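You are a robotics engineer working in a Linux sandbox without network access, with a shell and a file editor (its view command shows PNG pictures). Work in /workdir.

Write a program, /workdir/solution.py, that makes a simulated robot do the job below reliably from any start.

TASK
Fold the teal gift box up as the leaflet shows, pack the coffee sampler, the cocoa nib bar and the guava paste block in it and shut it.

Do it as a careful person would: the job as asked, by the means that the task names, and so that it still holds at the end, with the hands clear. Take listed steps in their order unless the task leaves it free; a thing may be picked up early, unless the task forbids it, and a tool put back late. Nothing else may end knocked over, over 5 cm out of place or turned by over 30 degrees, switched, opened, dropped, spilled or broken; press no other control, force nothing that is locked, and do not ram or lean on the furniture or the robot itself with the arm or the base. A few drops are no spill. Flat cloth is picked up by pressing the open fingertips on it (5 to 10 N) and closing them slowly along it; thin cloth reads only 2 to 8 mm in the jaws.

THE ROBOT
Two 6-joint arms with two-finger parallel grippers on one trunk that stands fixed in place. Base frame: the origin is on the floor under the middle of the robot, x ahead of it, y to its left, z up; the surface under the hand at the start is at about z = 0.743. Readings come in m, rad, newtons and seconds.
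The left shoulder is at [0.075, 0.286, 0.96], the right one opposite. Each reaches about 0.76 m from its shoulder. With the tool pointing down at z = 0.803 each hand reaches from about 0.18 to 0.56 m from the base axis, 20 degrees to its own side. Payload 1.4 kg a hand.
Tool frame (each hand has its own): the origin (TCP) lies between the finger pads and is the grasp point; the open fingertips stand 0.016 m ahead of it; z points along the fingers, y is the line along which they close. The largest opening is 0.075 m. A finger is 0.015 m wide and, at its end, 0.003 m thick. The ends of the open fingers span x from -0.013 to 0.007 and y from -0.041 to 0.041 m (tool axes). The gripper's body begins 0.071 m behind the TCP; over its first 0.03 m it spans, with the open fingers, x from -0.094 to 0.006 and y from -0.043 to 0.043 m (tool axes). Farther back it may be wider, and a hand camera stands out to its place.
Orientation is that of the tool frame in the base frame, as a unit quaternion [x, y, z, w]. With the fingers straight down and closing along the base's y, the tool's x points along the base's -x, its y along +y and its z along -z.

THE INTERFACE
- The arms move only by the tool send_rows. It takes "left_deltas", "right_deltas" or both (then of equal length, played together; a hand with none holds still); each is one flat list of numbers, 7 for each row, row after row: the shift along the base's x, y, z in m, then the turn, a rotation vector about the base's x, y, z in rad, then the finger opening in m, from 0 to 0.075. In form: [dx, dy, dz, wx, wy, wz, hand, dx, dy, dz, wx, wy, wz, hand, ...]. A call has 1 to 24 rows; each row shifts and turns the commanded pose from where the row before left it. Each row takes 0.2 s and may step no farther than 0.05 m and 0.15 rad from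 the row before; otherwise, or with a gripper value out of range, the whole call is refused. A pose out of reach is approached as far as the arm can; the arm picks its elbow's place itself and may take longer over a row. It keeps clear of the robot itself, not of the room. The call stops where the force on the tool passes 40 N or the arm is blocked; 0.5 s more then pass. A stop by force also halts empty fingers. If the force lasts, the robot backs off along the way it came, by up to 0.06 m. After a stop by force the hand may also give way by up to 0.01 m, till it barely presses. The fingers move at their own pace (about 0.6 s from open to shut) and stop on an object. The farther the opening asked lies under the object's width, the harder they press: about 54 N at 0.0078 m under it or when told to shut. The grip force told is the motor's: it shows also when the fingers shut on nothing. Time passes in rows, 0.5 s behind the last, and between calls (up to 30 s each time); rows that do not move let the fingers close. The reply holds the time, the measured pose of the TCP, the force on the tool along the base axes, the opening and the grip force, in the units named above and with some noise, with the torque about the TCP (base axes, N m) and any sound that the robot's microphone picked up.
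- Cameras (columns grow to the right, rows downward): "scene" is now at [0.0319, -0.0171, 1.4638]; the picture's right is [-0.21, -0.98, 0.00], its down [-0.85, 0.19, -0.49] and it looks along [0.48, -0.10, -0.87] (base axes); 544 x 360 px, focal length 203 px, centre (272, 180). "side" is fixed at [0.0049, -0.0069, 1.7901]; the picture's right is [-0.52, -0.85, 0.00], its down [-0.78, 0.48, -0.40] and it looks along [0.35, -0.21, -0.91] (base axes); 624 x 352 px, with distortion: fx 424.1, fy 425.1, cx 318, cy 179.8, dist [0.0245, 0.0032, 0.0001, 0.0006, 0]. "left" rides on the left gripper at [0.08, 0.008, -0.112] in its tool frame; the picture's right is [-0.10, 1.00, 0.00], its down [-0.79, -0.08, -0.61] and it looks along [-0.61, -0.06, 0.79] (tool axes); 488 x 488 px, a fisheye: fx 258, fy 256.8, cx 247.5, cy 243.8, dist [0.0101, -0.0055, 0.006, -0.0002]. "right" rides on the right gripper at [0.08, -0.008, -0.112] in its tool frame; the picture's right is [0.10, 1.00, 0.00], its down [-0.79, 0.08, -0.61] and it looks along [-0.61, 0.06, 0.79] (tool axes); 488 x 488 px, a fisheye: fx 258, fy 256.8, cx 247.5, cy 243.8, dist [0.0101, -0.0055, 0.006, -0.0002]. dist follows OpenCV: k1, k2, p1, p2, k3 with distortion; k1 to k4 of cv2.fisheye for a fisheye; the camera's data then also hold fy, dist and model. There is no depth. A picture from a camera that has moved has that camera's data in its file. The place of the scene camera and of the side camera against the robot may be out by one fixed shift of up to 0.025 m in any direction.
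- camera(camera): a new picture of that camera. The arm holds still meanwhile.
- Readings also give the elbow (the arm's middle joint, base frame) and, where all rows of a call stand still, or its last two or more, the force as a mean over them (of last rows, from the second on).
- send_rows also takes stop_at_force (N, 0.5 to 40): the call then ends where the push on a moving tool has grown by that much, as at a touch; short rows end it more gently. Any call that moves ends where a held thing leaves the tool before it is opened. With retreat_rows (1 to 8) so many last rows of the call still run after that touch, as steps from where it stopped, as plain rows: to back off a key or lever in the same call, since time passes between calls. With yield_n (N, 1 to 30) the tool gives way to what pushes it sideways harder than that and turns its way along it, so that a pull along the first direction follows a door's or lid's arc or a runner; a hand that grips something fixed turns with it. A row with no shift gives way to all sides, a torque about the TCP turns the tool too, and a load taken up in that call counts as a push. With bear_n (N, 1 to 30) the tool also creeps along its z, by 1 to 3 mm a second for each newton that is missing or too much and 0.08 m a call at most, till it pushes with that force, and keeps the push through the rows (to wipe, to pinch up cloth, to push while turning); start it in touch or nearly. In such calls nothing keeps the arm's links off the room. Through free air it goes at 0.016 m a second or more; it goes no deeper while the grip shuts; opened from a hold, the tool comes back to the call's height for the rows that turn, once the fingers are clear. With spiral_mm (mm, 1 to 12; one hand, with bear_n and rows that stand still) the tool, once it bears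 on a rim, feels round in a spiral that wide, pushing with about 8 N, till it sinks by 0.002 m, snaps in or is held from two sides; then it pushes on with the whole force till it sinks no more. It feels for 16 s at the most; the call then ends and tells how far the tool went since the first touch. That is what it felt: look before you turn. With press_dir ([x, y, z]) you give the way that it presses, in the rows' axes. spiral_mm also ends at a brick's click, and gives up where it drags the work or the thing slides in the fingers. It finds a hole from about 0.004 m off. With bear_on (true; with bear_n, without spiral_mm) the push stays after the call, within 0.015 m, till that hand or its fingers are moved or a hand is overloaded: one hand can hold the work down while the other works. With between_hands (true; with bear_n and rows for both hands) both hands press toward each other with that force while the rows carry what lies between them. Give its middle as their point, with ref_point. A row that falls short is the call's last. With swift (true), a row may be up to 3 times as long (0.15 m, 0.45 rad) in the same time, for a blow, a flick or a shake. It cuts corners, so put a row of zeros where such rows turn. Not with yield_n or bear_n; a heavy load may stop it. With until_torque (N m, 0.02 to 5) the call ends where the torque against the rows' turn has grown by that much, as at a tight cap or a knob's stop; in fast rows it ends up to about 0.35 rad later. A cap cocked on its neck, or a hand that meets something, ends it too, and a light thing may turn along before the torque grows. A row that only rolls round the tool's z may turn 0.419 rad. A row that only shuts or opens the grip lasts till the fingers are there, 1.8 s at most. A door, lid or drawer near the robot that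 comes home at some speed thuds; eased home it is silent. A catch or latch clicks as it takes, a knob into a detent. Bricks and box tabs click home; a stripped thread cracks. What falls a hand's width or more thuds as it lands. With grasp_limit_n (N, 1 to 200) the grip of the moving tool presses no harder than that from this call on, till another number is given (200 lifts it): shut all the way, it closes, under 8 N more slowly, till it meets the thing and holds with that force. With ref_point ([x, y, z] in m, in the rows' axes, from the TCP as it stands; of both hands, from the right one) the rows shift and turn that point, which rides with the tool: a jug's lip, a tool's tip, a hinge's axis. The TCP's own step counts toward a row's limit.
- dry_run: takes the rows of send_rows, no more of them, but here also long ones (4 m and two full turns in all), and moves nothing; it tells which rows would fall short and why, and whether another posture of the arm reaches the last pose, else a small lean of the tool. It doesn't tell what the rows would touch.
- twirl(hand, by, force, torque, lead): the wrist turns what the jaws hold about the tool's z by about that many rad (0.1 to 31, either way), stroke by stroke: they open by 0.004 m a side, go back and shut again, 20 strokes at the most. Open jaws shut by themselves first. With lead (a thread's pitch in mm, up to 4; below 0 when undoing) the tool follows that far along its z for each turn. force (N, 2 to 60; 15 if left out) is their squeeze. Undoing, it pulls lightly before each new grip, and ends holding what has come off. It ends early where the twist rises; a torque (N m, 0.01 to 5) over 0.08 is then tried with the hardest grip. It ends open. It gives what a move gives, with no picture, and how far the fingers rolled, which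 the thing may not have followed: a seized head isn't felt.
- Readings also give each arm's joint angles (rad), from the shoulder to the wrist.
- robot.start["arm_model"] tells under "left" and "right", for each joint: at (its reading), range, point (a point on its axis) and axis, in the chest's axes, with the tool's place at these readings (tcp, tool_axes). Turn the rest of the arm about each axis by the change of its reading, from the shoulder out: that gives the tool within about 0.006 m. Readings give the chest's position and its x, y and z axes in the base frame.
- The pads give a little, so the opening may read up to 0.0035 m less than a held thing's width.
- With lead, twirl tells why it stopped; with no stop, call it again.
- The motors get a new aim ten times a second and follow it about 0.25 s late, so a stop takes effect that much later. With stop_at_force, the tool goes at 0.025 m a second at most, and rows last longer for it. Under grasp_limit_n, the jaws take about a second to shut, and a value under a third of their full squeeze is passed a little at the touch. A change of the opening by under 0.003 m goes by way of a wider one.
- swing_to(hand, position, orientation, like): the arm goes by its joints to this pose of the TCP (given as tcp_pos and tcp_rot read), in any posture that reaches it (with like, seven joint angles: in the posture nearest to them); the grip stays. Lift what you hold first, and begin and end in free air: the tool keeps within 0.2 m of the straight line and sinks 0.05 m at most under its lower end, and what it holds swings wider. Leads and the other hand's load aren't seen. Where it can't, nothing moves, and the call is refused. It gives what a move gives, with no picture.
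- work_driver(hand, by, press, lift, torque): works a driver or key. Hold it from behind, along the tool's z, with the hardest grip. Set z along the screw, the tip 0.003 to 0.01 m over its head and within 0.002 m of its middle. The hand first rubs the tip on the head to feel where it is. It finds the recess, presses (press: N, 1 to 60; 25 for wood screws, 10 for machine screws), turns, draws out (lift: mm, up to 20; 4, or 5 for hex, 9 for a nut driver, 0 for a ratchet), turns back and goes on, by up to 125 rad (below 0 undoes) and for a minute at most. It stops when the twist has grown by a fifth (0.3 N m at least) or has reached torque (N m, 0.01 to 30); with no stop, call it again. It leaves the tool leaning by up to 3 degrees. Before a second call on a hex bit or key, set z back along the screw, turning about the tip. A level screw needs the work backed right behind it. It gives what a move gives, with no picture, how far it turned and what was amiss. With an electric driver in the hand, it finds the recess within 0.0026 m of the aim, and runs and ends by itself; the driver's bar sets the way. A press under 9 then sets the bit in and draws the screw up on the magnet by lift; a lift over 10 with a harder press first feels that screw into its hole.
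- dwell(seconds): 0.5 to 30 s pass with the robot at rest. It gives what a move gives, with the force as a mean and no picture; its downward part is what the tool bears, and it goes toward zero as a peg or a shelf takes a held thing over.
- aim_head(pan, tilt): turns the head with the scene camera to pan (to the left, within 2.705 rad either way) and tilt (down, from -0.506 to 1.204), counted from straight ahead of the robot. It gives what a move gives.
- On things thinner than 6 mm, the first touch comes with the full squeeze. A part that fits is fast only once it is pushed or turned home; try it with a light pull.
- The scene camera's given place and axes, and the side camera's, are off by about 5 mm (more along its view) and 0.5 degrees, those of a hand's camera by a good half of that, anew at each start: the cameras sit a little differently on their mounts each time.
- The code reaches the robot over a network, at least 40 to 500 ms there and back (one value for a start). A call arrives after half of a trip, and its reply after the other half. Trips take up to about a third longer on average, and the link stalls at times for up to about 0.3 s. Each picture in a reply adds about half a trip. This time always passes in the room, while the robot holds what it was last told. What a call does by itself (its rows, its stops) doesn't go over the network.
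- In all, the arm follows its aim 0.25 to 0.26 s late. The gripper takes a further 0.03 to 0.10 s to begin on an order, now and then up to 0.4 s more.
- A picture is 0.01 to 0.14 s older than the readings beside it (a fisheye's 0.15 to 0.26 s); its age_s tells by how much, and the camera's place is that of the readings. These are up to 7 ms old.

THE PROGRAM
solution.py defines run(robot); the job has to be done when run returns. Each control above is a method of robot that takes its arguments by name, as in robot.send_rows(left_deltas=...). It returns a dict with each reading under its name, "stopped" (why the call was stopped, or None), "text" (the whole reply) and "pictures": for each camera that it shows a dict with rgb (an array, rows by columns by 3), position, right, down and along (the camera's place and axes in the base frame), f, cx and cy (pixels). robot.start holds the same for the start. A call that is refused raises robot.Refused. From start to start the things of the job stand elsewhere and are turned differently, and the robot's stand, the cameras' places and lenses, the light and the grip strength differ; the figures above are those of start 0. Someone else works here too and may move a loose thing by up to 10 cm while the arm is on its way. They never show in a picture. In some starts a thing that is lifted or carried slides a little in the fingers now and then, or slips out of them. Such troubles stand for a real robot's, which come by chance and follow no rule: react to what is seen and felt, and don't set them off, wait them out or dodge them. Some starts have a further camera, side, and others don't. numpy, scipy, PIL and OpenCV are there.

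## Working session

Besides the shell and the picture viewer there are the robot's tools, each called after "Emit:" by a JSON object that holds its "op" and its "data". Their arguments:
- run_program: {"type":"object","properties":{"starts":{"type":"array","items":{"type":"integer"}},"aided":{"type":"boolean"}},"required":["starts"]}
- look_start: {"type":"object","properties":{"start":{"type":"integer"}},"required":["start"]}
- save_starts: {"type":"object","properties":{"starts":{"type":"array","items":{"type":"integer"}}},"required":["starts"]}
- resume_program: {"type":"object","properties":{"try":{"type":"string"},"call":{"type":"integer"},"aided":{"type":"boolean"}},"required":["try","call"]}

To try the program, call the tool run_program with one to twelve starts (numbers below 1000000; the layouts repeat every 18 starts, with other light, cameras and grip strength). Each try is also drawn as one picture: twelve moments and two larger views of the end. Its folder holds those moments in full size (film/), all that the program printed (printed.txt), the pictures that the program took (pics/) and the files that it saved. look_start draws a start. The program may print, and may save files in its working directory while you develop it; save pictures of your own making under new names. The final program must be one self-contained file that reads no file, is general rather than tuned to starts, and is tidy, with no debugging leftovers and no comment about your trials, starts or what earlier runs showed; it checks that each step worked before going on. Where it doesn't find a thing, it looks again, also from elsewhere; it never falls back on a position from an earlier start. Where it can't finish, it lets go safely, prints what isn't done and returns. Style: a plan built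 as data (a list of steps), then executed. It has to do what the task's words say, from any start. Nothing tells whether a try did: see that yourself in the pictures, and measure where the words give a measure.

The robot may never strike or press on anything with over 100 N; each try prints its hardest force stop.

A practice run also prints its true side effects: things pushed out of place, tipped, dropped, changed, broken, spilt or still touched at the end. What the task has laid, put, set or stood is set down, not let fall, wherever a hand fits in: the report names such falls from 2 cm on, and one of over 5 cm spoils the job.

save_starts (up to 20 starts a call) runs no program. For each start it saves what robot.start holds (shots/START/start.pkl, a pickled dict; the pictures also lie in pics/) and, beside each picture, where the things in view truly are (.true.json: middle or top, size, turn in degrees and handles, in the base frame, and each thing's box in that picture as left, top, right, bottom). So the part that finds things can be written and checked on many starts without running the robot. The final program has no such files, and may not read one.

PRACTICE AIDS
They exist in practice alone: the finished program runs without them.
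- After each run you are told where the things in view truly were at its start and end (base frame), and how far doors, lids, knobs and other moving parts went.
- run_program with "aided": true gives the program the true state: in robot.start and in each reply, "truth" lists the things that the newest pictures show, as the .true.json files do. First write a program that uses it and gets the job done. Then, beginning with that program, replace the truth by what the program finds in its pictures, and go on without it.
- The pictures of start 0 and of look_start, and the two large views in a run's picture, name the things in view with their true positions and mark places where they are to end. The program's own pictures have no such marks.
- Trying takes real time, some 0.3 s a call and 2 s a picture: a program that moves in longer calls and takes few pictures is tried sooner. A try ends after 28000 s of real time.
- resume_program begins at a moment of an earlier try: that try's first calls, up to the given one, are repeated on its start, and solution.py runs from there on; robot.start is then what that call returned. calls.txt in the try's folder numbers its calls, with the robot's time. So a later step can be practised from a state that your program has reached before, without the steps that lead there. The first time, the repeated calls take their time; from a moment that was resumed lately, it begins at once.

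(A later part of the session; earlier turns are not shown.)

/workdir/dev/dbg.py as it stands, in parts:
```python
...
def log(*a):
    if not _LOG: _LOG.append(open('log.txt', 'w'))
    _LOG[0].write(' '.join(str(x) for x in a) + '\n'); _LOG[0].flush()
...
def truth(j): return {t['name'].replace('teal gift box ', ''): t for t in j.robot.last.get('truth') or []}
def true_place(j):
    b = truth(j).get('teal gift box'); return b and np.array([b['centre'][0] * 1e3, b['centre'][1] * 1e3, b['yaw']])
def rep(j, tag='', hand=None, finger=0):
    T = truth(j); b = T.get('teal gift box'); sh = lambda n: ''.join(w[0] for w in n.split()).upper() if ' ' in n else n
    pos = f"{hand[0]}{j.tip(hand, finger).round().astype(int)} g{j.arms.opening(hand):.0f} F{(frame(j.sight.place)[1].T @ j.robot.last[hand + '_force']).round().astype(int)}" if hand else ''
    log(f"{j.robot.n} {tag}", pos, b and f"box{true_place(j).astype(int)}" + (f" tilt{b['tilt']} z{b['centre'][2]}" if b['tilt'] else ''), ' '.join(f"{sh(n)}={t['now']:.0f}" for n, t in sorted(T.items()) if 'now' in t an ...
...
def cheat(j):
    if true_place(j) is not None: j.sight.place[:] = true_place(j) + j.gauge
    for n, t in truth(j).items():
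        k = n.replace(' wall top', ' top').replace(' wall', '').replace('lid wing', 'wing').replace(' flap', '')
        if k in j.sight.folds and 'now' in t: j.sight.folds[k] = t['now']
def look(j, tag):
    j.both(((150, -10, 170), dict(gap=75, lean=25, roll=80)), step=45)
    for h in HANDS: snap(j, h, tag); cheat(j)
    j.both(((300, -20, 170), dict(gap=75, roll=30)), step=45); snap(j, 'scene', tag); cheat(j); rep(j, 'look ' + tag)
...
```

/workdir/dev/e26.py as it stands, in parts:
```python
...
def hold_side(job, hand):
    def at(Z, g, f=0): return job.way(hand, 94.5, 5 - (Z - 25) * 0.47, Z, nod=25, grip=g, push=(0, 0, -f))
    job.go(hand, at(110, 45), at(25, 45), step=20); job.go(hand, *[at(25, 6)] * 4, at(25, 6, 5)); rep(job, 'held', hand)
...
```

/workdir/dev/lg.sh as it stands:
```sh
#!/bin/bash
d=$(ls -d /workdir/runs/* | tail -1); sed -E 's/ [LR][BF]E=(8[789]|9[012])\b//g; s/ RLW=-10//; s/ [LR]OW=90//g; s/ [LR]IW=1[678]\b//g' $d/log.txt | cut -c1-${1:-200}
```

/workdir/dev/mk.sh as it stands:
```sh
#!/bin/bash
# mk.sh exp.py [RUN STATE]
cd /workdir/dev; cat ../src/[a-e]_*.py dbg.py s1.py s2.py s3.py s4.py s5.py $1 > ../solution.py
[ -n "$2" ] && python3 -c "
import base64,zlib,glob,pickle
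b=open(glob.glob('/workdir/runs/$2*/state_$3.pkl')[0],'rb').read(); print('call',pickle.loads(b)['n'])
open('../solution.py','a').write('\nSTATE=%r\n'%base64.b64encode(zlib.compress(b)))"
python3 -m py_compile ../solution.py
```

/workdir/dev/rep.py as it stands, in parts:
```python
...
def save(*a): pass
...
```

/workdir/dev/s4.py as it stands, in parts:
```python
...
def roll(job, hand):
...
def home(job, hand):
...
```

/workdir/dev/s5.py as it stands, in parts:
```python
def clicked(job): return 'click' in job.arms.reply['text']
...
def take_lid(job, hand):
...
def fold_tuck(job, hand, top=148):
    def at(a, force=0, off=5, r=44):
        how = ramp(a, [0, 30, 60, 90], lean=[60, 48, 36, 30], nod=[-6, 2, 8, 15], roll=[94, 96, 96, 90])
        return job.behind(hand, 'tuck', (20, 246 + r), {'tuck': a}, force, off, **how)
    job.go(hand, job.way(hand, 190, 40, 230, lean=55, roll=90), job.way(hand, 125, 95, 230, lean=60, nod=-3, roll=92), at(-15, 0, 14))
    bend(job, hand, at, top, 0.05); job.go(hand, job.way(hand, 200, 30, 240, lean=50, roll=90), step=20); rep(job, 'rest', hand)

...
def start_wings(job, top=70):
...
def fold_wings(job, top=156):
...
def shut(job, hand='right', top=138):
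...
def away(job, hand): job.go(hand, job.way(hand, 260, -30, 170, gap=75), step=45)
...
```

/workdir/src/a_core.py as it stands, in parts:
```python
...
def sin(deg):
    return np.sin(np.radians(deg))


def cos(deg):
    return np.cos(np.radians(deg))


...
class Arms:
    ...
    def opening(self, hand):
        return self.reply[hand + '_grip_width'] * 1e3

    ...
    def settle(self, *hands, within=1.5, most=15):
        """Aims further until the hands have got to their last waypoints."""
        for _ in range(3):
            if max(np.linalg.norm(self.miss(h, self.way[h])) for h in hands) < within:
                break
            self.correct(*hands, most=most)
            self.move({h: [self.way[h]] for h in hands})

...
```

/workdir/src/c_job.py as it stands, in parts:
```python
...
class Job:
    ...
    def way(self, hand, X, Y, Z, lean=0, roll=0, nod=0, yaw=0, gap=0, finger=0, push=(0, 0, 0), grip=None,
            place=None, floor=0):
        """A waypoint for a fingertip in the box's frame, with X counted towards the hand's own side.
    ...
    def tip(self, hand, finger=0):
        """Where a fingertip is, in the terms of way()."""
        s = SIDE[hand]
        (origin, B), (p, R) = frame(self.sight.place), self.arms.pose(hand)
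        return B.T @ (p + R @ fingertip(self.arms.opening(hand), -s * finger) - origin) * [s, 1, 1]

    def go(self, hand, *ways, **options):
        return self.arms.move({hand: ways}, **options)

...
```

View /workdir/runs/051_start4/film.png

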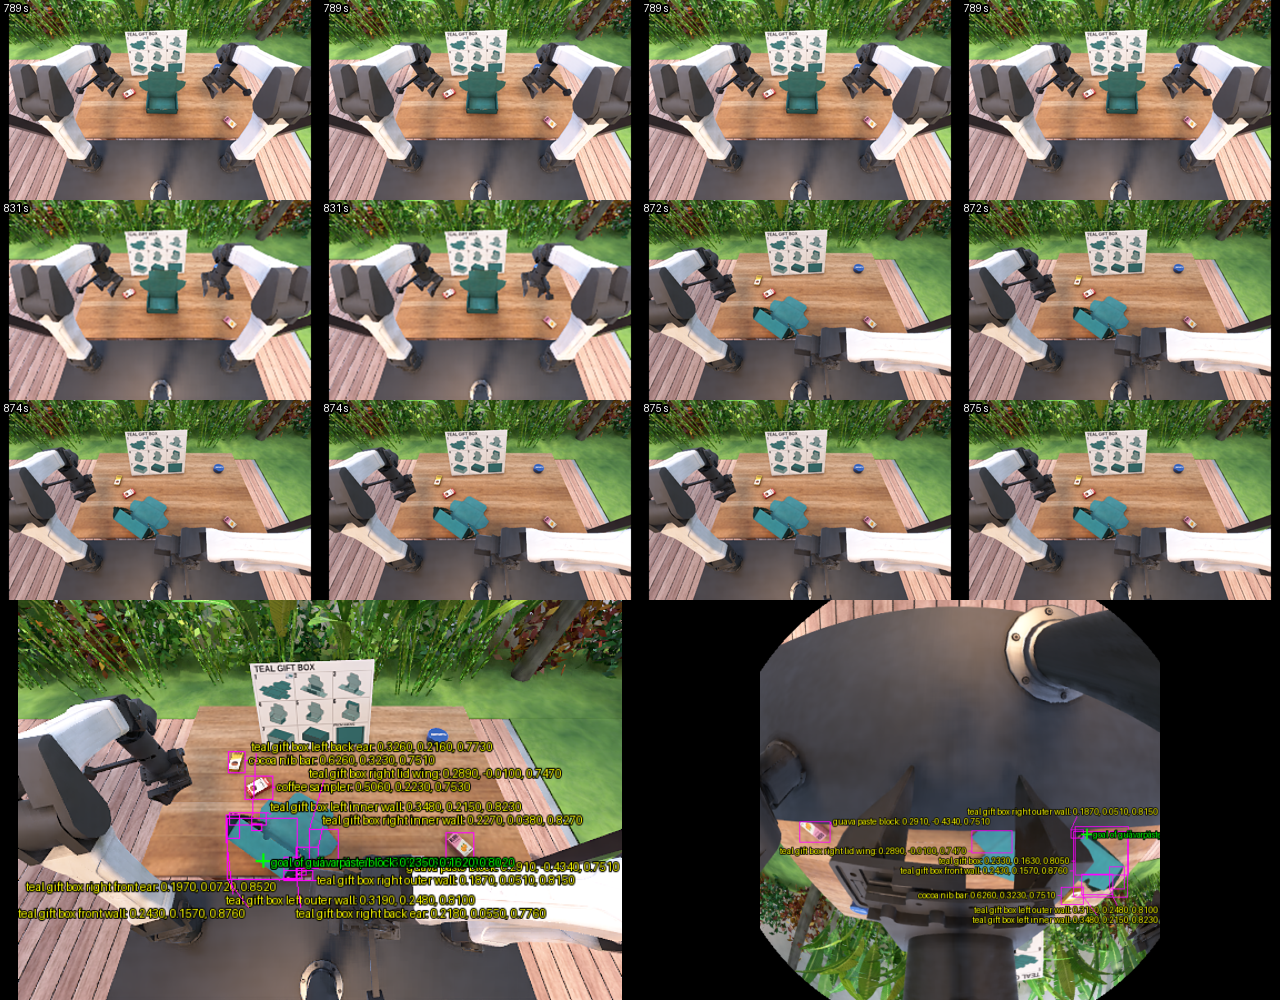

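```bash
cd /workdir/runs; for r in 046 047; do echo == $r; sed -E 's/ [LR][BF]E=(8[0-9]|9[012])\b//g' $r*/log.txt | cut -c1-130 | tail -32; done; ls 047*; tail -22 047*/solution.py | cut -c1-260 | grep -v ^STATE
```

```text
== 046
251 in r[ 93 -24  30] g50 F[ 1 -3  3] box[413  -3 -90] BW=68 FW=84
252 grip l[94 33 39] g2 F[3 3 3] box[412  -4 -90] BW=68 FW=84
252 grip r[ 93 -23  30] g2 F[0 0 2] box[412  -4 -90] BW=68 FW=84
253 up l[93 23 30] g2 F[1 3 8] box[414  -3 -89] FW=91 LIW=17
253 up r[ 93 -19  25] g2 F[ 3 -5  7] box[414  -3 -89] FW=91 LIW=17
254 off r[ 93 -36  97] g40 F[ 0  1 -3] box[414  -3 -89] BW=86 FW=91 LIW=17 RLW=-10
== state sq at call 254 t=689
256 under r[214  -4  10] g0 F[ 5  4 -3] box[413  -3 -89] BW=86 FW=91 LIW=17 RIW=19 RWT=2
257 roll1 r[188  -4  67] g0 F[ 3  5 -3] box[413  -4 -89] tilt1 z0.746 BW=86 LIW=17 RIW=30 ROW=20 RWT=7
258 roll2 r[128  -5 105] g0 F[ 4 -1  0] box[413  -4 -89] RIW=32 RLW=-10 ROW=57 RWT=9
259 roll3 r[70 -6 93] g0 F[ 5 -1  3] box[413  -3 -89] RIW=40 RLW=-10 ROW=90 RWT=14
260 roll4 r[50 -6 69] g62 F[ 2 -2  3] box[413  -3 -89] RIW=48 RLW=-10 ROW=88 RWT=52
261 roll5 r[60 -5 47] g52 F[0 0 3] box[413  -3 -89] FW=91 RIW=59 ROW=86 RWT=73
262 roll6 r[65 -2 36] g34 F[-4  1  1] box[413  -3 -89] FW=91 RIW=66 ROW=88 RWT=81
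263 roll7 r[78 -2 34] g20 F[-2  1  6] box[413  -3 -89] FW=91 RIW=74 ROW=90 RWT=90
264 click r[80 -2 34] g15 F[ 2 -3 11] box[413  -3 -89] FW=91 RIW=94 ROW=90 RWT=76
== state rollr at call 264 t=711
265 rest l[ 78 -32  82] g32 F[ 2  3 -1] box[417   1 -90] tilt1 z0.746 FW=89 RIW=110 RLW=-10 ROW=90 RWT=70
267 under l[212  -7   7] g0 F[-3  4 -4] box[417   1 -90] tilt1 z0.746 BW=85 FW=89 LIW=18 RIW=110 RLW=-10 ROW=90 RWT=70
268 roll1 l[188  -5  64] g0 F[-5  7 -4] box[417   1 -90] tilt2 z0.748 FW=89 LIW=30 LOW=18 LWT=7 RIW=109 RLW=-10 ROW=90 RWT=71
269 roll2 l[129  -7 100] g0 F[-1  3 -3] box[417   1 -90] tilt1 z0.747 LIW=29 LOW=61 LWT=7 RIW=110 ROW=90 RWT=71
270 roll3 l[75 -7 90] g0 F[-6 -4  3] box[418   0 -90] tilt1 z0.746 LIW=42 LOW=90 LWT=23 RIW=110 ROW=90 RWT=70
271 roll4 l[52 -6 65] g62 F[-1 -3  2] box[418   0 -90] tilt1 z0.745 FW=89 LIW=45 LOW=88 LWT=63 RIW=110 ROW=90 RWT=70
272 roll5 l[60 -5 43] g52 F[ 0 -1  5] box[418   0 -90] FW=89 LIW=52 LOW=87 LWT=83 RIW=110 ROW=90 RWT=70
273 roll6 l[68 -2 34] g34 F[1 0 4] box[418   0 -90] FW=89 LIW=55 LOW=89 LWT=94 RIW=111 ROW=90 RWT=70
274 roll7 l[80 -1 31] g20 F[-1 -1  7] box[419  -1 -91] FW=89 LIW=79 LOW=90 LWT=85 RIW=111 ROW=90 RWT=69
275 click l[89  0 30] g8 F[1 1 8] box[419  -2 -91] FW=88 LIW=105 LOW=90 LWT=75 RIW=111 ROW=90 RWT=69
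276 rest l[ 79 -40  92] g31 F[-1 -1 -2] box[419  -2 -91] FW=88 LIW=104 LOW=90 LWT=75 RIW=110 ROW=90 RWT=70
277 rest r[ 77 -38  96] g32 F[ 0  1 -2] box[387 -31 -93] tilt20 z0.779 FW=88 LIW=104 LOW=90 LWT=75 RIW=88 ROW=87 RWT=61
282 look rolled  box[393 -10 -91] LIW=104 LOW=90 LWT=75 RIW=66 RLW=-10 ROW=52 RWT=46
== state rolled at call 282 t=750
end t= 750.1
== 047
  !286 t=759 heard: click, click
286 p8 l[94 -5 72] g0 F[-3 -4 13] box[393 -10 -91] BW=84 FW=86 LIW=99 LOW=90 LWT=80 RWT=46
287 p15 l[94 -6 71] g0 F[ 0  0 19] box[393 -10 -91] BW=84 FW=86 LIW=98 LOW=90 LWT=81 RWT=46
288 p25 l[ 98 -11  65] g0 F[ 1  0 28] box[393 -10 -91] BW=84 FW=86 LIW=94 LOW=90 LWT=85 RWT=46
289 off l[ 93  -4 110] g0 F[ 0 -1 -2] box[393 -10 -91] BW=84 FW=86 LIW=93 LOW=90 LWT=86 RWT=46
291 held l[94  5 23] g9 F[-2 -3  6] box[393 -10 -92] BW=84 FW=86 LIW=94 LOW=90 LWT=86 RWT=46
292 over r[142  -1  38] g75 F[2 1 3] box[393 -10 -92] FW=86 LIW=94 LOW=90 LWT=86 RIW=66 ROW=51 RWT=46
293 up r[104  -5  61] g62 F[ 7 -6  7] box[393 -10 -92] LIW=94 LOW=90 LWT=86 RBE=132 RIW=76 RLW=-10 ROW=82 RWT=37
294 t6 r[92  5 61] g40 F[ 2 -4 19] box[400  -3 -90] LIW=94 LOW=90 LWT=86 RBE=133 RIW=109 RLW=-10 ROW=87 RWT=2
== state t6 at call 294 t=778
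295 deep r[75 60 68] g27 F[ 5 -7 16] box[420   8 -84] LIW=94 LOW=90 LWT=86 RBE=132 RIW=96 RLW=-10 ROW=90 RWT=16
296 palm0 r[75 62 68] g28 F[ 4 -6 17] box[420   8 -84] LIW=94 LOW=90 LWT=86 RBE=132 RIW=95 RLW=-10 ROW=90 RWT=17
297 palm8 r[75 60 65] g28 F[ 2 -5 21] box[420   8 -84] LIW=94 LOW=90 LWT=86 RBE=132 RIW=95 RLW=-10 ROW=90 RWT=17
298 palm14 r[76 58 59] g27 F[ 5 -6 24] box[420   8 -84] LIW=94 LOW=90 LWT=86 RBE=132 RIW=94 RLW=-10 ROW=90 RWT=18
  !299 t=788 stopped in row 3 (right hand): the arm was blocked; the commanded pose is now the measured one
EXC Trouble('stopped in row 3 (right hand): the arm was blocked; the commanded pose is now the measured one') ['main:805', 'home:8
299 exc l[109  22  25] g9 F[0 1 0] box[424  12 -84] LIW=94 LOW=90 LWT=86 RBE=94 RIW=77 RLW=-10 ROW=90 RWT=27
   other finger [117.7  20.7  25. ]
300 exc r[51 69 80] g18 F[-1  1  2] box[424  11 -84] LIW=94 LOW=90 LWT=86 RIW=77 RLW=-10 ROW=90 RWT=30
   other finger [69.3 68.8 76.5]
end t= 788.1
calls.txt
film
film.png
log.txt
pics
printed.txt
shot001_exc_left.pkl
shot002_exc_right.pkl
shot003_exc_scene.pkl
solution.py
state_t6.pkl
    job.go(hand, at(120), at(80)); job.arms.settle(hand); job.go(hand, at(68), at(68, 8), step=8); rep(job, 'p8', hand)
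    job.go(hand, at(68, 15)); rep(job, 'p15', hand); job.go(hand, at(68, 25)); rep(job, 'p25', hand); job.go(hand, at(72), at(110)); rep(job, 'off', hand)
def hold_side(job, hand):
    def at(Z, g, f=0): return job.way(hand, 94.5, 5 - (Z - 25) * 0.47, Z, nod=25, grip=g, push=(0, 0, -f))
    job.go(hand, at(110, 45), at(25, 45), step=20); job.go(hand, *[at(25, 6)] * 4, at(25, 6, 5)); rep(job, 'held', hand)
def straddle(job, hand):
    a0 = job.sight.folds[f'{hand} outer']
    def at(a, r=50, gap=62, out=4, **k):
        return job.behind(hand, f'{hand} outer', (98.1 + r, 0), {f'{hand} outer': a}, off=out, gap=gap, finger=1, lean=90 - a, nod=25, **k)
    job.go(hand, at(a0, 120, 75, 12), at(a0, 55, 75, 12), step=20); rep(job, 'over', hand, 1)
    job.go(hand, at(a0, 55, 66), at(70, 53), at(90), step=12); rep(job, 'up', hand, 1)
    job.go(hand, at(90, 40, 50), at(90, 32, 36), step=8); rep(job, 't6', hand, 1)
def home(job, hand):
    def at(Y, Z, nod, gap, f=0): return job.way(hand, 102, Y, Z, nod=nod, gap=gap, finger=1, push=(0, 0, -f))
    job.go(hand, at(15, 24, 38, 32), at(25, 17, 47, 26), step=8); rep(job, 'deep', hand, 1)
    for f in (0, 8, 14): job.go(hand, at(25, 13, 47, 26, f), at(25, 13, 47, 26, f)); rep(job, f'palm{f}', hand, 1)
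    for g in (18, 12, 8): job.go(hand, *[at(25, 13, 47, g, 14)] * 3); rep(job, f'g{g}', hand, 1)
def main(j):
    cheat(j); j.go('right', j.way('right', 260, -30, 170, gap=75)); press_top(j, 'left'); cheat(j); hold_side(j, 'left'); cheat(j); straddle(j, 'right'); save(j, 't6'); home(j, 'right'); snap(j, 'left', 'home'); snap(j, 'scene', 'home')
    let_go(j, 'right'); let_go(j, 'left'); look(j, 'rolled'); save(j, 'rolled')
```

```bash
cd /workdir/dev; cat > e28.py <<'EOF'
def tab(j, tag, hand):
    T = truth(j); t, i = (T.get(f'{hand} {n}', {}).get('now') for n in ('wall top', 'inner wall'))
    s = f't={t} i={i} X={98.1 - 6.8 * sin(t) - 65.9 * sin(180 - t - i):.1f} Z={66.6 + 6.8 * cos(t) - 65.9 * cos(180 - t - i):.1f}' if t and i else ''
    log(j.robot.n, tag, j.tip(hand).round(), f"g{j.arms.opening(hand):.1f} gf{j.robot.last[hand + '_grip_force']} F{np.round(j.robot.last[hand + '_force'])}", s, true_place(j))
def seat(job, hand, first, limits):
    def at(Z, grip, f=0, up=0): return job.way(hand, 94.5, 22 - up * 0.7, Z + up, nod=45, grip=grip, push=(0, 0, -f))
    job.go(hand, at(24, 50, up=80), at(24, 50, up=55)); job.arms.settle(hand); job.go(hand, at(24, 50), step=12); tab(job, 'in', hand)
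    job.go(hand, *[at(24, 0)] * 6, grasp_limit_n=first); tab(job, 'squeezed', hand)
    done = False
    for n in limits:
        job.go(hand, *[at(24 if n == limits[0] else 15, 0, 0 if n == limits[0] else 28)] * 3, grasp_limit_n=n); tab(job, f'limit{n}', hand); done |= clicked(job)
        if n == limits[0]:
            for f in (8, 18, 28):
                job.go(hand, at(15, 0, f), at(15, 0, f), step=8); tab(job, f'palm{f}', hand); done |= clicked(job)
        if done: break
    job.go(hand, at(18, 0, 3), *[at(18, 60, 3)] * 3); tab(job, 'open', hand)
    job.go(hand, at(24, 60, up=80), step=15); tab(job, 'out', hand); away(job, hand)
def main(j):
    cheat(j); j.sight.folds.update(front=88, back=84, lid=0, tuck=0)
    seat(j, 'right', 200, (20, 12, 7)); cheat(j)
    seat(j, 'left', 200, (12, 7, 25)); look(j, 'clicked'); save(j, 'clicked')
EOF
./mk.sh e28.py 049 rolled
```

```text
call 298
```

Emit:
{"op": "resume_program", "data": {"try": "049_start4", "call": 298, "aided": true}}

```text
start 4: the program ran to its end; ended at 807 s after 10 calls; force stops 0; side effects: giftbox right side is still touched; giftbox right inner is still touched; picture: runs/052_start4/film.png
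truly, at the start (base frame, m): teal gift box middle [0.388, -0.04, 0.744], turned -82.0 degrees; coffee sampler middle [0.506, 0.228, 0.753], turned -143.0 degrees; teal gift box inside top [0.392, -0.039, 0.746], turned -82.0 degrees; cocoa nib bar middle [0.626, 0.323, 0.751], turned -95.0 degrees; guava paste block middle [0.291, -0.434, 0.751], turned -54.0 degrees; teal gift box right front ear middle [0.313, -0.174, 0.744], turned to -0.0 degrees (shut 90.0, open 0.0); teal gift box front wall middle [0.295, -0.052, 0.744], turned to 0.0 degrees (shut 90.0, open 0.0); teal gift box right outer wall middle [0.406, -0.169, 0.744], turned to -0.0 degrees (shut 90.0, open 0.0); teal gift box right wall top middle [0.411, -0.205, 0.744], turned to 0.0 degrees (shut 90.0, open 0.0); teal gift box right inner wall middle [0.416, -0.24, 0.744], turned to 0.0 degrees (shut 90.0, open 0.0); teal gift box right back ear middle [0.497, -0.148, 0.744], turned to 0.0 degrees (shut 90.0, open 0.0); teal gift box left front ear middle [0.28, 0.069, 0.744], turned to -0.0 degrees (shut 90.0, open 0.0); teal gift box back wall middle [0.482, -0.026, 0.744], turned to -0.0 degrees (shut 90.0, open 0.0); teal gift box left outer wall middle [0.37, 0.09, 0.745], turned to 0.0 degrees (shut 90.0, open 0.0); teal gift box left wall top middle [0.365, 0.126, 0.745], turned to 0.0 degrees (shut 90.0, open 0.0); teal gift box left back ear middle [0.463, 0.095, 0.744], turned to 0.0 degrees (shut 90.0, open 0.0)
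truly, at the end (base frame, m): teal gift box middle [0.418, -0.011, 0.745], turned -91.0 degrees; coffee sampler middle [0.506, 0.223, 0.753], turned -144.0 degrees; teal gift box inside top [0.422, -0.011, 0.747], turned -91.0 degrees; cocoa nib bar middle [0.626, 0.323, 0.751], turned -95.0 degrees; guava paste block middle [0.291, -0.434, 0.751], turned -54.0 degrees; teal gift box right outer wall middle [0.416, -0.109, 0.777], turned to 89.7 degrees (shut 90.0, open 0.0); teal gift box right inner wall middle [0.416, -0.103, 0.779], turned to 100.2 degrees (shut 90.0, open 0.0); teal gift box right wall top middle [0.416, -0.106, 0.81], turned to 80.1 degrees (shut 90.0, open 0.0); teal gift box right front ear middle [0.383, -0.105, 0.775], turned to 89.6 degrees (shut 90.0, open 0.0); teal gift box back wall middle [0.483, -0.012, 0.778], turned to 84.3 degrees (shut 90.0, open 0.0); teal gift box right lid wing middle [0.493, -0.123, 0.87], turned to -9.9 degrees (shut 90.0, open 0.0); teal gift box front wall middle [0.357, -0.01, 0.777], turned to 90.8 degrees (shut 90.0, open 0.0); teal gift box lid middle [0.491, -0.013, 0.87], turned to 0.3 degrees (shut 90.0, open 0.0); teal gift box left inner wall middle [0.42, 0.078, 0.781], turned to 103.9 degrees (shut 90.0, open 0.0); teal gift box left outer wall middle [0.42, 0.088, 0.778], turned to 89.6 degrees (shut 90.0, open 0.0); teal gift box left wall top middle [0.42, 0.084, 0.811], turned to 70.8 degrees (shut 90.0, open 0.0)
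truly, parts that move: teal gift box right front ear turns from 90 (shut) to 0 (open) degrees: -0 at the start, -0 to 89.6 on the way, 89.6 at the end; teal gift box front wall turns from 90 (shut) to 0 (open) degrees: 0 at the start, 0 to 90.9 on the way, 90.8 at the end; teal gift box right outer wall turns from 90 (shut) to 0 (open) degrees: -0 at the start, -0 to 90 on the way, 89.7 at the end; teal gift box right wall top turns from 90 (shut) to 0 (open) degrees: 0 at the start, 0 to 80.1 on the way, 80.1 at the end; teal gift box right inner wall turns from 90 (shut) to 0 (open) degrees: 0 at the start, 0 to 110.2 on the way, 100.2 at the end; teal gift box right back ear turns from 90 (shut) to 0 (open) degrees: 0 at the start, 0 to 0 on the way, 0 at the end; teal gift box left front ear turns from 90 (shut) to 0 (open) degrees: -0 at the start, -0 to -0 on the way, -0 at the end; teal gift box back wall turns from 90 (shut) to 0 (open) degrees: -0 at the start, -0 to 85.1 on the way, 84.3 at the end
```

```bash
cd /workdir/dev; ./lg.sh
```

```text
300 in [94. 22. 25.] g50.1 gf0.1 F[-4. -0.  2.] t=69.5 i=109.2 X=90.2 Z=3.1 [416. -10. -91.]
301 squeezed [92. 25. 26.] g8.3 gf50.3 F[-2. -0.  2.] t=69.9 i=110.2 X=91.8 Z=3.0 [417. -10. -91.]
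302 limit20 [92. 25. 26.] g8.9 gf22.2 F[-1.  0.  1.] t=69.9 i=110.2 X=91.8 Z=3.0 [417. -10. -91.]
303 palm8 [92. 23. 24.] g8.9 gf21.9 F[-4.  0. 18.] t=70.2 i=109.9 X=91.8 Z=3.0 [417. -10. -91.]
  !304 t=802 heard: click, click
304 palm18 [94. 18. 18.] g9.1 gf23.3 F[-3. -2. 25.] t=80.0 i=100.3 X=91.7 Z=1.9 [417. -10. -91.]
  !305 t=804 stopped in row 3 (right hand): the arm was blocked; the commanded pose is now the measured one
EXC Trouble('stopped in row 3 (right hand): the arm was blocked; the commanded pose is now the measured one') ['main:974', 'seat:968', 'go:495', 'move:228']
305 exc l[267 -39 168] g75 F[1 0 1] box[419 -11 -91] BW=84 FW=91 LIW=104 LWT=71 RIW=100 RWT=80
   other finger [331.7  -0.9 168.9]
306 exc r[87 25 24] g9 F[0 0 4] box[418 -11 -91] BW=84 FW=91 LIW=104 LWT=71 RIW=100 RWT=80
   other finger [95.9 25.5 24.1]
end t= 804.5
```

```bash
cd /workdir/dev; python3 - <<'EOF'
s=open('e28.py').read()
a=s.index('def seat'); 
s=s[:a]+'''def seat(job, hand):
    def at(Z, grip, f=0, up=0): return job.way(hand, 94.5, 22 - up * 0.7, Z + up, nod=45, grip=grip, push=(0, 0, -f))
    job.go(hand, at(24, 50, up=80), at(24, 50, up=55)); job.arms.settle(hand); job.go(hand, at(24, 50), step=12); tab(job, 'in', hand)
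    job.go(hand, *[at(24, 0)] * 6, grasp_limit_n=200); tab(job, 'squeezed', hand)
    for f, n in ((10, 18), (18, 18), (20, 12), (22, 8)):
        job.go(hand, *[at(15, 0, f)] * 3, step=8, grasp_limit_n=n); tab(job, f'palm{f}', hand)
        if clicked(job): break
    job.go(hand, *[at(15, 0, f)] * 3, grasp_limit_n=4); tab(job, 'eased', hand)
    job.go(hand, *[at(15, 60, f)] * 2, at(18, 60, 3), grasp_limit_n=200); tab(job, 'open', hand)
    job.go(hand, at(24, 60, up=80), step=15); tab(job, 'out', hand); away(job, hand)
def lid_work(j):
    off = take_lid(j, 'left'); fold_tuck(j, 'right', 130); j.sight.folds['tuck'] = 76; j.go('left', *off); cheat(j); save(j, 'tuck')
    start_wings(j); j.sight.folds.update({'left wing': 40, 'right wing': 40}); cheat(j); save(j, 'w1'); fold_wings(j)
    look(j, 'flaps'); save(j, 'flaps'); shut(j); look(j, 'shut')
def main(j):
    cheat(j); j.sight.folds.update(front=88, back=84, lid=0, tuck=0)
    seat(j, 'right'); cheat(j)
    seat(j, 'left'); look(j, 'clicked'); save(j, 'clicked'); lid_work(j)
'''
open('e28.py','w').write(s)
EOF
./mk.sh e28.py 049 rolled
```

```text
call 298
```

Emit:
{"op": "resume_program", "data": {"try": "049_start4", "call": 298, "aided": true}}

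```text
start 4: the program ran to its end; ended at 828 s after 19 calls; force stops 0; side effects: giftbox left back ear is still touched; giftbox left inner is still touched; giftbox left dust is still touched; picture: runs/053_start4/film.png
truly, at the start (base frame, m): teal gift box middle [0.388, -0.04, 0.744], turned -82.0 degrees; coffee sampler middle [0.506, 0.228, 0.753], turned -143.0 degrees; teal gift box inside top [0.392, -0.039, 0.746], turned -82.0 degrees; cocoa nib bar middle [0.626, 0.323, 0.751], turned -95.0 degrees; guava paste block middle [0.291, -0.434, 0.751], turned -54.0 degrees; teal gift box right front ear middle [0.313, -0.174, 0.744], turned to -0.0 degrees (shut 90.0, open 0.0); teal gift box front wall middle [0.295, -0.052, 0.744], turned to 0.0 degrees (shut 90.0, open 0.0); teal gift box right outer wall middle [0.406, -0.169, 0.744], turned to -0.0 degrees (shut 90.0, open 0.0); teal gift box right wall top middle [0.411, -0.205, 0.744], turned to 0.0 degrees (shut 90.0, open 0.0); teal gift box right inner wall middle [0.416, -0.24, 0.744], turned to 0.0 degrees (shut 90.0, open 0.0); teal gift box right back ear middle [0.497, -0.148, 0.744], turned to 0.0 degrees (shut 90.0, open 0.0); teal gift box left front ear middle [0.28, 0.069, 0.744], turned to -0.0 degrees (shut 90.0, open 0.0); teal gift box back wall middle [0.482, -0.026, 0.744], turned to -0.0 degrees (shut 90.0, open 0.0); teal gift box left outer wall middle [0.37, 0.09, 0.745], turned to 0.0 degrees (shut 90.0, open 0.0); teal gift box left wall top middle [0.365, 0.126, 0.745], turned to 0.0 degrees (shut 90.0, open 0.0); teal gift box left back ear middle [0.463, 0.095, 0.744], turned to 0.0 degrees (shut 90.0, open 0.0)
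truly, at the end (base frame, m): teal gift box middle [0.473, -0.054, 0.767], turned -57.0 degrees; coffee sampler middle [0.506, 0.223, 0.753], turned -144.0 degrees; teal gift box inside top [0.476, -0.051, 0.769], turned -57.0 degrees; cocoa nib bar middle [0.626, 0.323, 0.751], turned -95.0 degrees; guava paste block middle [0.291, -0.434, 0.751], turned -54.0 degrees; teal gift box left back ear middle [0.444, 0.065, 0.774], turned to 57.9 degrees (shut 90.0, open 0.0); teal gift box left inner wall middle [0.393, 0.067, 0.777], turned to 62.6 degrees (shut 90.0, open 0.0); teal gift box left outer wall middle [0.402, 0.053, 0.745], turned to 13.7 degrees (shut 90.0, open 0.0); teal gift box left wall top middle [0.383, 0.082, 0.748], turned to 62.7 degrees (shut 90.0, open 0.0); teal gift box left lid wing middle [0.468, 0.107, 0.861], turned to -6.1 degrees (shut 90.0, open 0.0); teal gift box left front ear middle [0.389, 0.011, 0.775], turned to 89.2 degrees (shut 90.0, open 0.0); teal gift box back wall middle [0.522, -0.012, 0.799], turned to 84.2 degrees (shut 90.0, open 0.0); teal gift box lid middle [0.526, 0.016, 0.887], turned to -8.1 degrees (shut 90.0, open 0.0); teal gift box front wall middle [0.417, -0.081, 0.799], turned to 90.5 degrees (shut 90.0, open 0.0); teal gift box right front ear middle [0.491, -0.143, 0.82], turned to 89.5 degrees (shut 90.0, open 0.0); teal gift box tuck flap middle [0.532, 0.044, 0.971], turned to 0.1 degrees (shut 90.0, open 0.0)
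truly, parts that move: teal gift box right front ear turns from 90 (shut) to 0 (open) degrees: -0 at the start, -0 to 89.5 on the way, 89.5 at the end; teal gift box front wall turns from 90 (shut) to 0 (open) degrees: 0 at the start, 0 to 90.9 on the way, 90.5 at the end; teal gift box right outer wall turns from 90 (shut) to 0 (open) degrees: -0 at the start, -0 to 90 on the way, 89.6 at the end; teal gift box right wall top turns from 90 (shut) to 0 (open) degrees: 0 at the start, 0 to 89.9 on the way, 89.1 at the end; teal gift box right inner wall turns from 90 (shut) to 0 (open) degrees: 0 at the start, 0 to 110.5 on the way, 90.3 at the end; teal gift box right back ear turns from 90 (shut) to 0 (open) degrees: 0 at the start, 0 to 89.6 on the way, 89.6 at the end; teal gift box left front ear turns from 90 (shut) to 0 (open) degrees: -0 at the start, -0 to 89.2 on the way, 89.2 at the end; teal gift box back wall turns from 90 (shut) to 0 (open) degrees: -0 at the start, -0 to 85.1 on the way, 84.2 at the end
```

```bash
cd /workdir/dev; ./lg.sh
```

```text
300 in [94. 22. 25.] g50.1 gf0.1 F[-4. -0.  2.] t=69.5 i=109.2 X=90.2 Z=3.1 [416. -10. -91.]
301 squeezed [92. 25. 26.] g8.3 gf50.3 F[-2. -0.  2.] t=69.6 i=110.5 X=91.8 Z=3.1 [416. -10. -91.]
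302 palm10 [92. 23. 23.] g8.9 gf20.6 F[-4. -1. 19.] t=70.2 i=109.8 X=91.7 Z=3.0 [416. -10. -91.]
  !303 t=801 heard: click, click
303 palm18 [94. 18. 18.] g9.0 gf20.7 F[-3. -1. 24.] t=80.0 i=100.4 X=91.9 Z=1.9 [416. -10. -91.]
304 eased [94. 16. 13.] g9.3 gf6.3 F[-2.  1. 21.] t=88.0 i=92.4 X=91.8 Z=0.9 [415. -11. -91.]
305 open [96. 20. 17.] g59.4 gf0.1 F[2. 2. 0.] t=89.9 i=89.4 X=90.5 Z=0.7 [415. -13. -91.]
306 out [ 94. -33. 105.] g59.5 gf0.0 F[-0. -2. -1.] t=89.9 i=89.4 X=90.5 Z=0.7 [415. -16. -92.]
310 in [90. 50. 48.] g50.1 gf0.2 F[-1.  2.  4.] t=62.2 i=63.2 X=38.4 Z=31.6 [441. -50. -73.]
311 squeezed [91. 41. 38.] g31.9 gf47.7 F[2. 0. 3.] t=79.2 i=45.0 X=36.9 Z=30.8 [470. -56. -58.]
312 palm10 [92. 37. 34.] g31.9 gf20.2 F[ 0.  3. 16.] t=73.4 i=51.3 X=37.4 Z=31.0 [469. -56. -58.]
313 palm18 [95. 33. 27.] g31.9 gf20.1 F[ 0.  3. 23.] t=68.4 i=56.8 X=37.9 Z=31.1 [470. -56. -57.]
  !314 t=826 stopped in row 3 (left hand): the arm was blocked; the commanded pose is now the measured one
EXC Trouble('stopped in row 3 (left hand): the arm was blocked; the commanded pose is now the measured one') ['main:976', 'seat:964', 'go:495', 'move:228']
314 exc l[77 42 38] g33 F[-1 -2  4] box[473 -54 -57] tilt14 z0.768 BW=84 FW=90 LIW=63 LLW=-6 LOW=14 LWT=63 lid=-8 RIW=90 RWT=89
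   other finger [109.8  41.2  36.8]
315 exc r[216 -23 172] g75 F[0 0 0] box[473 -54 -57] tilt14 z0.767 BW=84 FW=90 LIW=63 LLW=-6 LOW=14 LWT=63 lid=-8
   other finger [290.5 -22.6 171.9]
end t= 825.6
```

```bash
cd /workdir/runs; tail -14 049*/solution.py | cut -c1-260 | grep -v ^STATE; sed -E 's/ [LR][BF]E=(8[0-9]|9[012])\b//g' 049*/log.txt | cut -c1-130 | head -24
```

```text
    job.go(hand, at(16, 10, 22, 0)); rep(job, 'more', hand, 1)
    job.go(hand, *[at(18, 10, 4, 0)] * 2, grasp_limit_n=30)
def let_go(job, hand):
    w = job.arms.way[hand]; w = w._replace(grip=32, push=np.zeros(3))
    job.go(hand, w, w, w, w._replace(p=w.p - w.R[:, 2] * 80)); rep(job, 'rest', hand, -1)
def ears(job, hand):
    come, press, leave = holder(job, OTHER[hand], 45, 0, 12, lean=32, nod=10)
    job.go(OTHER[hand], *come); job.go(OTHER[hand], *press, step=10)
    ear(job, hand, 1, 142); cheat(job); ear(job, hand, -1, 140); cheat(job)
    job.go(OTHER[hand], *leave)
def main(j):
    square(j); save(j, 'sq'); roll(j, 'right'); save(j, 'rollr'); let_go(j, 'left'); roll(j, 'left'); let_go(j, 'left'); let_go(j, 'right'); look(j, 'rolled'); save(j, 'rolled')

251 in l[94 32 39] g50 F[1 0 2] box[413  -3 -90] BW=68 FW=84
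251 in r[ 94 -23  30] g50 F[-2 -1  2] box[413  -3 -90] BW=68 FW=84
252 grip l[94 32 38] g2 F[ 0 -1  1] box[412  -4 -90] BW=68 FW=84
252 grip r[ 93 -23  29] g2 F[-1  0  1] box[412  -4 -90] BW=68 FW=84
253 up l[93 23 30] g2 F[1 4 9] box[413  -3 -90] BW=85 FW=91
253 up r[ 93 -20  24] g2 F[ 2 -3  7] box[413  -3 -90] BW=85 FW=91
254 off r[ 93 -35  96] g40 F[ 1 -1 -3] box[413  -3 -90] BW=85 FW=91 LIW=17 RLW=-10
== state sq at call 254 t=689
256 under r[214  -4  11] g0 F[ 5  5 -4] box[413  -3 -90] BW=85 FW=91 LIW=17 RIW=20 RWT=2
257 roll1 r[189  -4  66] g0 F[ 3  5 -5] box[412  -3 -90] tilt1 z0.746 BW=85 LIW=17 RIW=30 ROW=19 RWT=8
258 roll2 r[137  -3  98] g0 F[3 4 0] box[412  -3 -90] RIW=32 RLW=-10 ROW=52 RWT=9
259 roll3 r[87 -6 91] g0 F[ 6 -4  0] box[412  -3 -90] RIW=24 RLW=-10 ROW=90 RWT=5
260 roll4 r[79 -5 90] g44 F[0 1 6] box[412  -3 -90] RIW=36 RLW=-10 ROW=90 RWT=13
261 roll5 r[68 -6 73] g48 F[ 4 -3  4] box[412  -3 -90] RIW=40 RLW=-10 ROW=90 RWT=53
262 roll6 r[62 -4 49] g44 F[ 3 -3  3] box[412  -3 -90] FW=91 RIW=44 ROW=90 RWT=88
263 roll7 r[65 -1 32] g35 F[-2  1  4] box[412  -3 -90] FW=91 RIW=54 ROW=89 RWT=94
264 waited r[65 -2 31] g35 F[-2  1  3] box[412  -3 -90] FW=91 RIW=56 ROW=89 RWT=94
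265 deep r[96 18 23] g26 F[1 0 4] box[413  -2 -89] BW=85 RIW=68 ROW=89 RWT=94
266 squeezed r[96 18 24] g23 F[-5  1 -1] box[413  -2 -89] BW=85 RIW=74 ROW=89 RWT=90
267 palm0 r[96 19 23] g23 F[ 2 -8  8] box[413  -2 -89] BW=85 RIW=74 ROW=89 RWT=90
268 palm8 r[96 18 20] g23 F[ 0 -5 14] box[413  -2 -89] BW=85 RIW=75 ROW=89 RWT=90
269 palm15 r[97 16 16] g24 F[ 1 -2 18] box[413  -2 -89] BW=85 RIW=75 ROW=89 RWT=90
270 palm22 r[98 13  8] g24 F[ 0  0 22] box[413  -2 -89] BW=85 RIW=77 ROW=89 RWT=88
271 more r[98 13  8] g25 F[ 0 -1 22] box[413  -2 -89] BW=85 RIW=77 ROW=89 RWT=88
```

```bash
cd /workdir/dev; python3 - <<'EOF'
s=open('e28.py').read()
a=s.index('def seat'); b=s.index('def lid_work')
s=s[:a]+'''def home(job, hand):
    def at(Z, grip, f=0, up=0): return job.way(hand, 94.5, 22 - up * 0.7, Z + up, nod=45, grip=grip, push=(0, 0, -f))
    def deep(gap, Y, nod): return job.way(hand, 100 + (gap - 10) / 6, Y, 24, nod=nod, gap=gap, finger=1)
    job.go(hand, deep(32, 10, 35), deep(26, 22, 45), step=8); tab(job, 'deep', hand)
    job.go(hand, deep(18, 22, 45), *[at(24, 0)] * 7, grasp_limit_n=200); tab(job, 'squeezed', hand)
    for f, n in ((10, 18), (18, 18), (20, 12), (22, 8)):
        job.go(hand, *[at(15, 0, f)] * 3, step=8, grasp_limit_n=n); tab(job, f'palm{f}', hand)
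        if clicked(job): break
    job.go(hand, *[at(15, 0, f)] * 3, grasp_limit_n=4); tab(job, 'eased', hand)
    job.go(hand, *[at(15, 40, f)] * 2, at(18, 40, 3), grasp_limit_n=200); tab(job, 'open', hand)
def out(job, hand):
    w = job.arms.way[hand]; w = w._replace(grip=40, push=np.zeros(3))
    job.go(hand, w, w, w, w._replace(p=w.p - w.R[:, 2] * 90), step=15); rep(job, 'out', hand)
'''+s[b:s.index('def main')]+'''def main(j):
    cheat(j); roll(j, 'right'); out(j, 'right'); out(j, 'left'); away(j, 'right'); look(j, 'rollr'); save(j, 'rollr')
    roll(j, 'left'); out(j, 'left'); look(j, 'clicked'); j.sight.folds.update(lid=0, tuck=0); save(j, 'clicked'); lid_work(j)
'''
open('e28.py','w').write(s)
EOF
./mk.sh e28.py 049 sq
```

```text
call 254
```

Emit:
{"op": "resume_program", "data": {"try": "049_start4", "call": 254, "aided": true}}

```text
start 4: the program ran to its end; ended at 784 s after 40 calls; force stops 1, the hardest at 40 N; side effects: none; picture: runs/054_start4/film.png
truly, at the start (base frame, m): teal gift box middle [0.388, -0.04, 0.744], turned -82.0 degrees; coffee sampler middle [0.506, 0.228, 0.753], turned -143.0 degrees; teal gift box inside top [0.392, -0.039, 0.746], turned -82.0 degrees; cocoa nib bar middle [0.626, 0.323, 0.751], turned -95.0 degrees; guava paste block middle [0.291, -0.434, 0.751], turned -54.0 degrees; teal gift box right front ear middle [0.313, -0.174, 0.744], turned to -0.0 degrees (shut 90.0, open 0.0); teal gift box front wall middle [0.295, -0.052, 0.744], turned to 0.0 degrees (shut 90.0, open 0.0); teal gift box right outer wall middle [0.406, -0.169, 0.744], turned to -0.0 degrees (shut 90.0, open 0.0); teal gift box right wall top middle [0.411, -0.205, 0.744], turned to 0.0 degrees (shut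 90.0, open 0.0); teal gift box right inner wall middle [0.416, -0.24, 0.744], turned to 0.0 degrees (shut 90.0, open 0.0); teal gift box right back ear middle [0.497, -0.148, 0.744], turned to 0.0 degrees (shut 90.0, open 0.0); teal gift box left front ear middle [0.28, 0.069, 0.744], turned to -0.0 degrees (shut 90.0, open 0.0); teal gift box back wall middle [0.482, -0.026, 0.744], turned to -0.0 degrees (shut 90.0, open 0.0); teal gift box left outer wall middle [0.37, 0.09, 0.745], turned to 0.0 degrees (shut 90.0, open 0.0); teal gift box left wall top middle [0.365, 0.126, 0.745], turned to 0.0 degrees (shut 90.0, open 0.0); teal gift box left back ear middle [0.463, 0.095, 0.744], turned to 0.0 degrees (shut 90.0, open 0.0)
truly, at the end (base frame, m): teal gift box middle [0.428, -0.16, 0.744], turned -85.0 degrees; coffee sampler middle [0.506, 0.223, 0.753], turned -144.0 degrees; teal gift box inside top [0.432, -0.16, 0.746], turned -85.0 degrees; cocoa nib bar middle [0.626, 0.323, 0.751], turned -95.0 degrees; guava paste block middle [0.291, -0.434, 0.751], turned -54.0 degrees; teal gift box left inner wall middle [0.41, 0.039, 0.755], turned to 18.6 degrees (shut 90.0, open 0.0); teal gift box left wall top middle [0.413, 0.006, 0.745], turned to 0.6 degrees (shut 90.0, open 0.0); teal gift box left outer wall middle [0.416, -0.03, 0.745], turned to 0.0 degrees (shut 90.0, open 0.0); teal gift box right wall top middle [0.436, -0.255, 0.809], turned to 90.4 degrees (shut 90.0, open 0.0); teal gift box right lid wing middle [0.514, -0.263, 0.869], turned to -9.9 degrees (shut 90.0, open 0.0); teal gift box right front ear middle [0.403, -0.258, 0.775], turned to 89.6 degrees (shut 90.0, open 0.0); teal gift box right outer wall middle [0.437, -0.258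, 0.777], turned to 89.6 degrees (shut 90.0, open 0.0); teal gift box right inner wall middle [0.436, -0.251, 0.777], turned to 88.9 degrees (shut 90.0, open 0.0); teal gift box left back ear middle [0.456, -0.061, 0.778], turned to 88.1 degrees (shut 90.0, open 0.0); teal gift box left front ear middle [0.386, -0.069, 0.775], turned to 90.3 degrees (shut 90.0, open 0.0); teal gift box right back ear middle [0.473, -0.251, 0.778], turned to 89.5 degrees (shut 90.0, open 0.0)
truly, parts that move: teal gift box right front ear turns from 90 (shut) to 0 (open) degrees: -0 at the start, -0 to 90.1 on the way, 89.6 at the end; teal gift box front wall turns from 90 (shut) to 0 (open) degrees: 0 at the start, 0 to 91.2 on the way, 91.2 at the end; teal gift box right outer wall turns from 90 (shut) to 0 (open) degrees: -0 at the start, -0 to 90.4 on the way, 89.6 at the end; teal gift box right wall top turns from 90 (shut) to 0 (open) degrees: 0 at the start, 0 to 94.3 on the way, 90.4 at the end; teal gift box right inner wall turns from 90 (shut) to 0 (open) degrees: 0 at the start, 0 to 110.7 on the way, 88.9 at the end; teal gift box right back ear turns from 90 (shut) to 0 (open) degrees: 0 at the start, 0 to 90.3 on the way, 89.5 at the end; teal gift box left front ear turns from 90 (shut) to 0 (open) degrees: -0 at the start, -0 to 90.7 on the way, 90.3 at the end; teal gift box back wall turns from 90 (shut) to 0 (open) degrees: -0 at the start, -0 to 85.1 on the way, 84.9 at the end
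```

```bash
cd /workdir/dev; ./lg.sh
```

```text
256 under r[214  -4  11] g0 F[ 5  4 -4] box[413  -3 -90] BW=85 FW=91 RIW=20 RWT=2
257 roll1 r[188  -5  65] g0 F[ 3  4 -4] box[412  -4 -90] tilt1 z0.746 BW=85 RIW=30 ROW=19 RWT=8
258 roll2 r[137  -4  97] g0 F[ 3  3 -3] box[412  -3 -90] RIW=32 ROW=52 RWT=9
259 roll3 r[88 -6 91] g0 F[ 4 -4  0] box[412  -3 -90] RIW=24 RWT=5
260 roll4 r[79 -6 90] g44 F[-1  1  6] box[412  -3 -90] RIW=37 RWT=12
261 roll5 r[67 -6 73] g48 F[ 2 -2  4] box[412  -3 -90] RIW=40 RWT=54
262 roll6 r[63 -4 49] g44 F[ 2 -2  3] box[412  -3 -90] FW=91 RIW=43 ROW=89 RWT=90
263 roll7 r[66 -2 32] g34 F[-2  0  5] box[412  -3 -90] FW=91 RIW=55 ROW=89 RWT=94
264 waited r[66 -2 31] g34 F[-1  0  4] box[412  -3 -90] FW=91 RIW=56 ROW=89 RWT=94
265 deep [83. 17. 24.] g26.7 gf1.1 F[-1.  0.  4.] t=93.6 i=68.0 X=70.5 Z=3.6 [413.  -3. -89.]
266 squeezed [90. 20. 25.] g8.4 gf50.3 F[-0.  1.  1.] t=69.3 i=110.7 X=91.7 Z=3.1 [414.  -2. -89.]
267 palm10 [90. 18. 22.] g8.9 gf20.4 F[-6. -2. 20.] t=73.8 i=106.4 X=91.8 Z=2.6 [414.  -2. -89.]
  !268 t=726 heard: click, click
268 palm18 [92. 14. 15.] g9.2 gf21.0 F[-4. -3. 24.] t=80.0 i=100.3 X=91.7 Z=1.9 [414.  -2. -89.]
269 eased [92. 13. 13.] g9.4 gf6.7 F[-3. -1. 23.] t=90.5 i=89.9 X=91.8 Z=0.6 [414.  -2. -89.]
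270 open [80. 18. 17.] g40.1 gf0.1 F[1. 3. 1.] t=90.5 i=88.9 X=90.6 Z=0.6 [414.  -2. -89.]
271 out r[ 93 -40  83] g40 F[-1  3 -3] box[414  -2 -89] RIW=89 RWT=90
272 out l[ 93 -41  89] g40 F[ 2  4 -3] box[413  -2 -89] FW=91 RIW=89 RWT=90
278 look rollr  box[413  -2 -89] RIW=89 RWT=90
== state rollr at call 278 t=746
280 under l[212  -7   6] g0 F[-3  3 -3] box[414  -5 -89] BW=85 FW=91 RWT=90
281 roll1 l[186  -8  66] g0 F[-3  4 -2] box[415 -25 -88] tilt9 z0.761 FW=91 LIW=19 LOW=2 RWT=90
282 roll2 l[134  -9  94] g0 F[ 0  2 -2] box[418 -77 -86] tilt14 z0.769 LIW=19 LOW=2 RIW=89 RWT=90
283 roll3 l[ 85 -10  87] g0 F[-2  1 -1] box[ 425 -131  -84] tilt13 z0.766 LIW=19 LOW=2 RIW=89 RWT=90
284 roll4 l[ 76 -13  80] g44 F[1 0 2] box[ 428 -160  -85] LIW=19 RIW=89 RWT=90
285 roll5 l[ 72 -16  59] g48 F[-2 -2  1] box[ 428 -160  -85] LIW=19 RIW=89 RWT=90
286 roll6 l[ 75 -16  37] g44 F[-3 -3  1] box[ 428 -160  -85] LIW=19 RIW=89 RWT=90
287 roll7 l[ 80 -13  19] g34 F[2 0 3] box[ 428 -160  -85] LIW=19 RIW=89 RWT=90
288 waited l[ 80 -13  19] g34 F[ 0 -1  2] box[ 428 -160  -85] LIW=19 RIW=89 RWT=90
289 deep [90. 21. 22.] g26.0 gf0.1 F[ 0. -0.  2.] t=0.6 i=18.6 X=76.4 Z=135.6 [ 428. -160.  -85.]
290 squeezed [95. 19. 20.] g0.0 gf35.8 F[ 2. -3. -2.] t=0.6 i=18.6 X=76.4 Z=135.6 [ 428. -160.  -85.]
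  !291 t=781 stopped in row 3 (left hand): the force on the tool passed its limit at 40 N (the readings are from after the 
EXC Trouble('stopped in row 3 (left hand): the force on the tool passed its limit at 40 N (the readings are from after the stop); the commanded pose is no ['main:978', 'roll:809', 'home:965', 'go:495'
291 exc l[100   8  10] g0 F[0 0 0] box[ 428 -160  -85] LIW=19 RIW=89 RWT=90
   other finger [99.9  8.4  9.8]
292 exc r[266 -36 171] g75 F[ 0 -1  0] box[ 428 -160  -85] LIW=19 RIW=89 RWT=90
   other finger [331.1   1.  171.4]
end t= 781.4
```

```bash
cd /workdir/dev; python3 - <<'EOF'
s=open('e28.py').read()
s=s[:s.index('def main')]+'''def hold_side(job, hand):
    def at(grip, f=0, up=0): return job.way(hand, 94.5, 10 - up * 0.6, 28 + up, nod=32, grip=grip, push=(0, 0, -f))
    job.go(hand, at(50, up=80), at(50, up=50)); job.arms.settle(hand, within=3); job.go(hand, at(50), step=15); job.go(hand, *[at(0)] * 5, at(0, 4), grasp_limit_n=25); rep(job, 'held', hand)
def main(j):
    cheat(j); hold_side(j, 'right')
    roll(j, 'left'); out(j, 'left'); out(j, 'right'); look(j, 'clicked'); j.sight.folds.update(lid=0, tuck=0); save(j, 'clicked'); lid_work(j)
'''
open('e28.py','w').write(s)
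EOF
./mk.sh e28.py 054 rollr
```

```text
call 278
```

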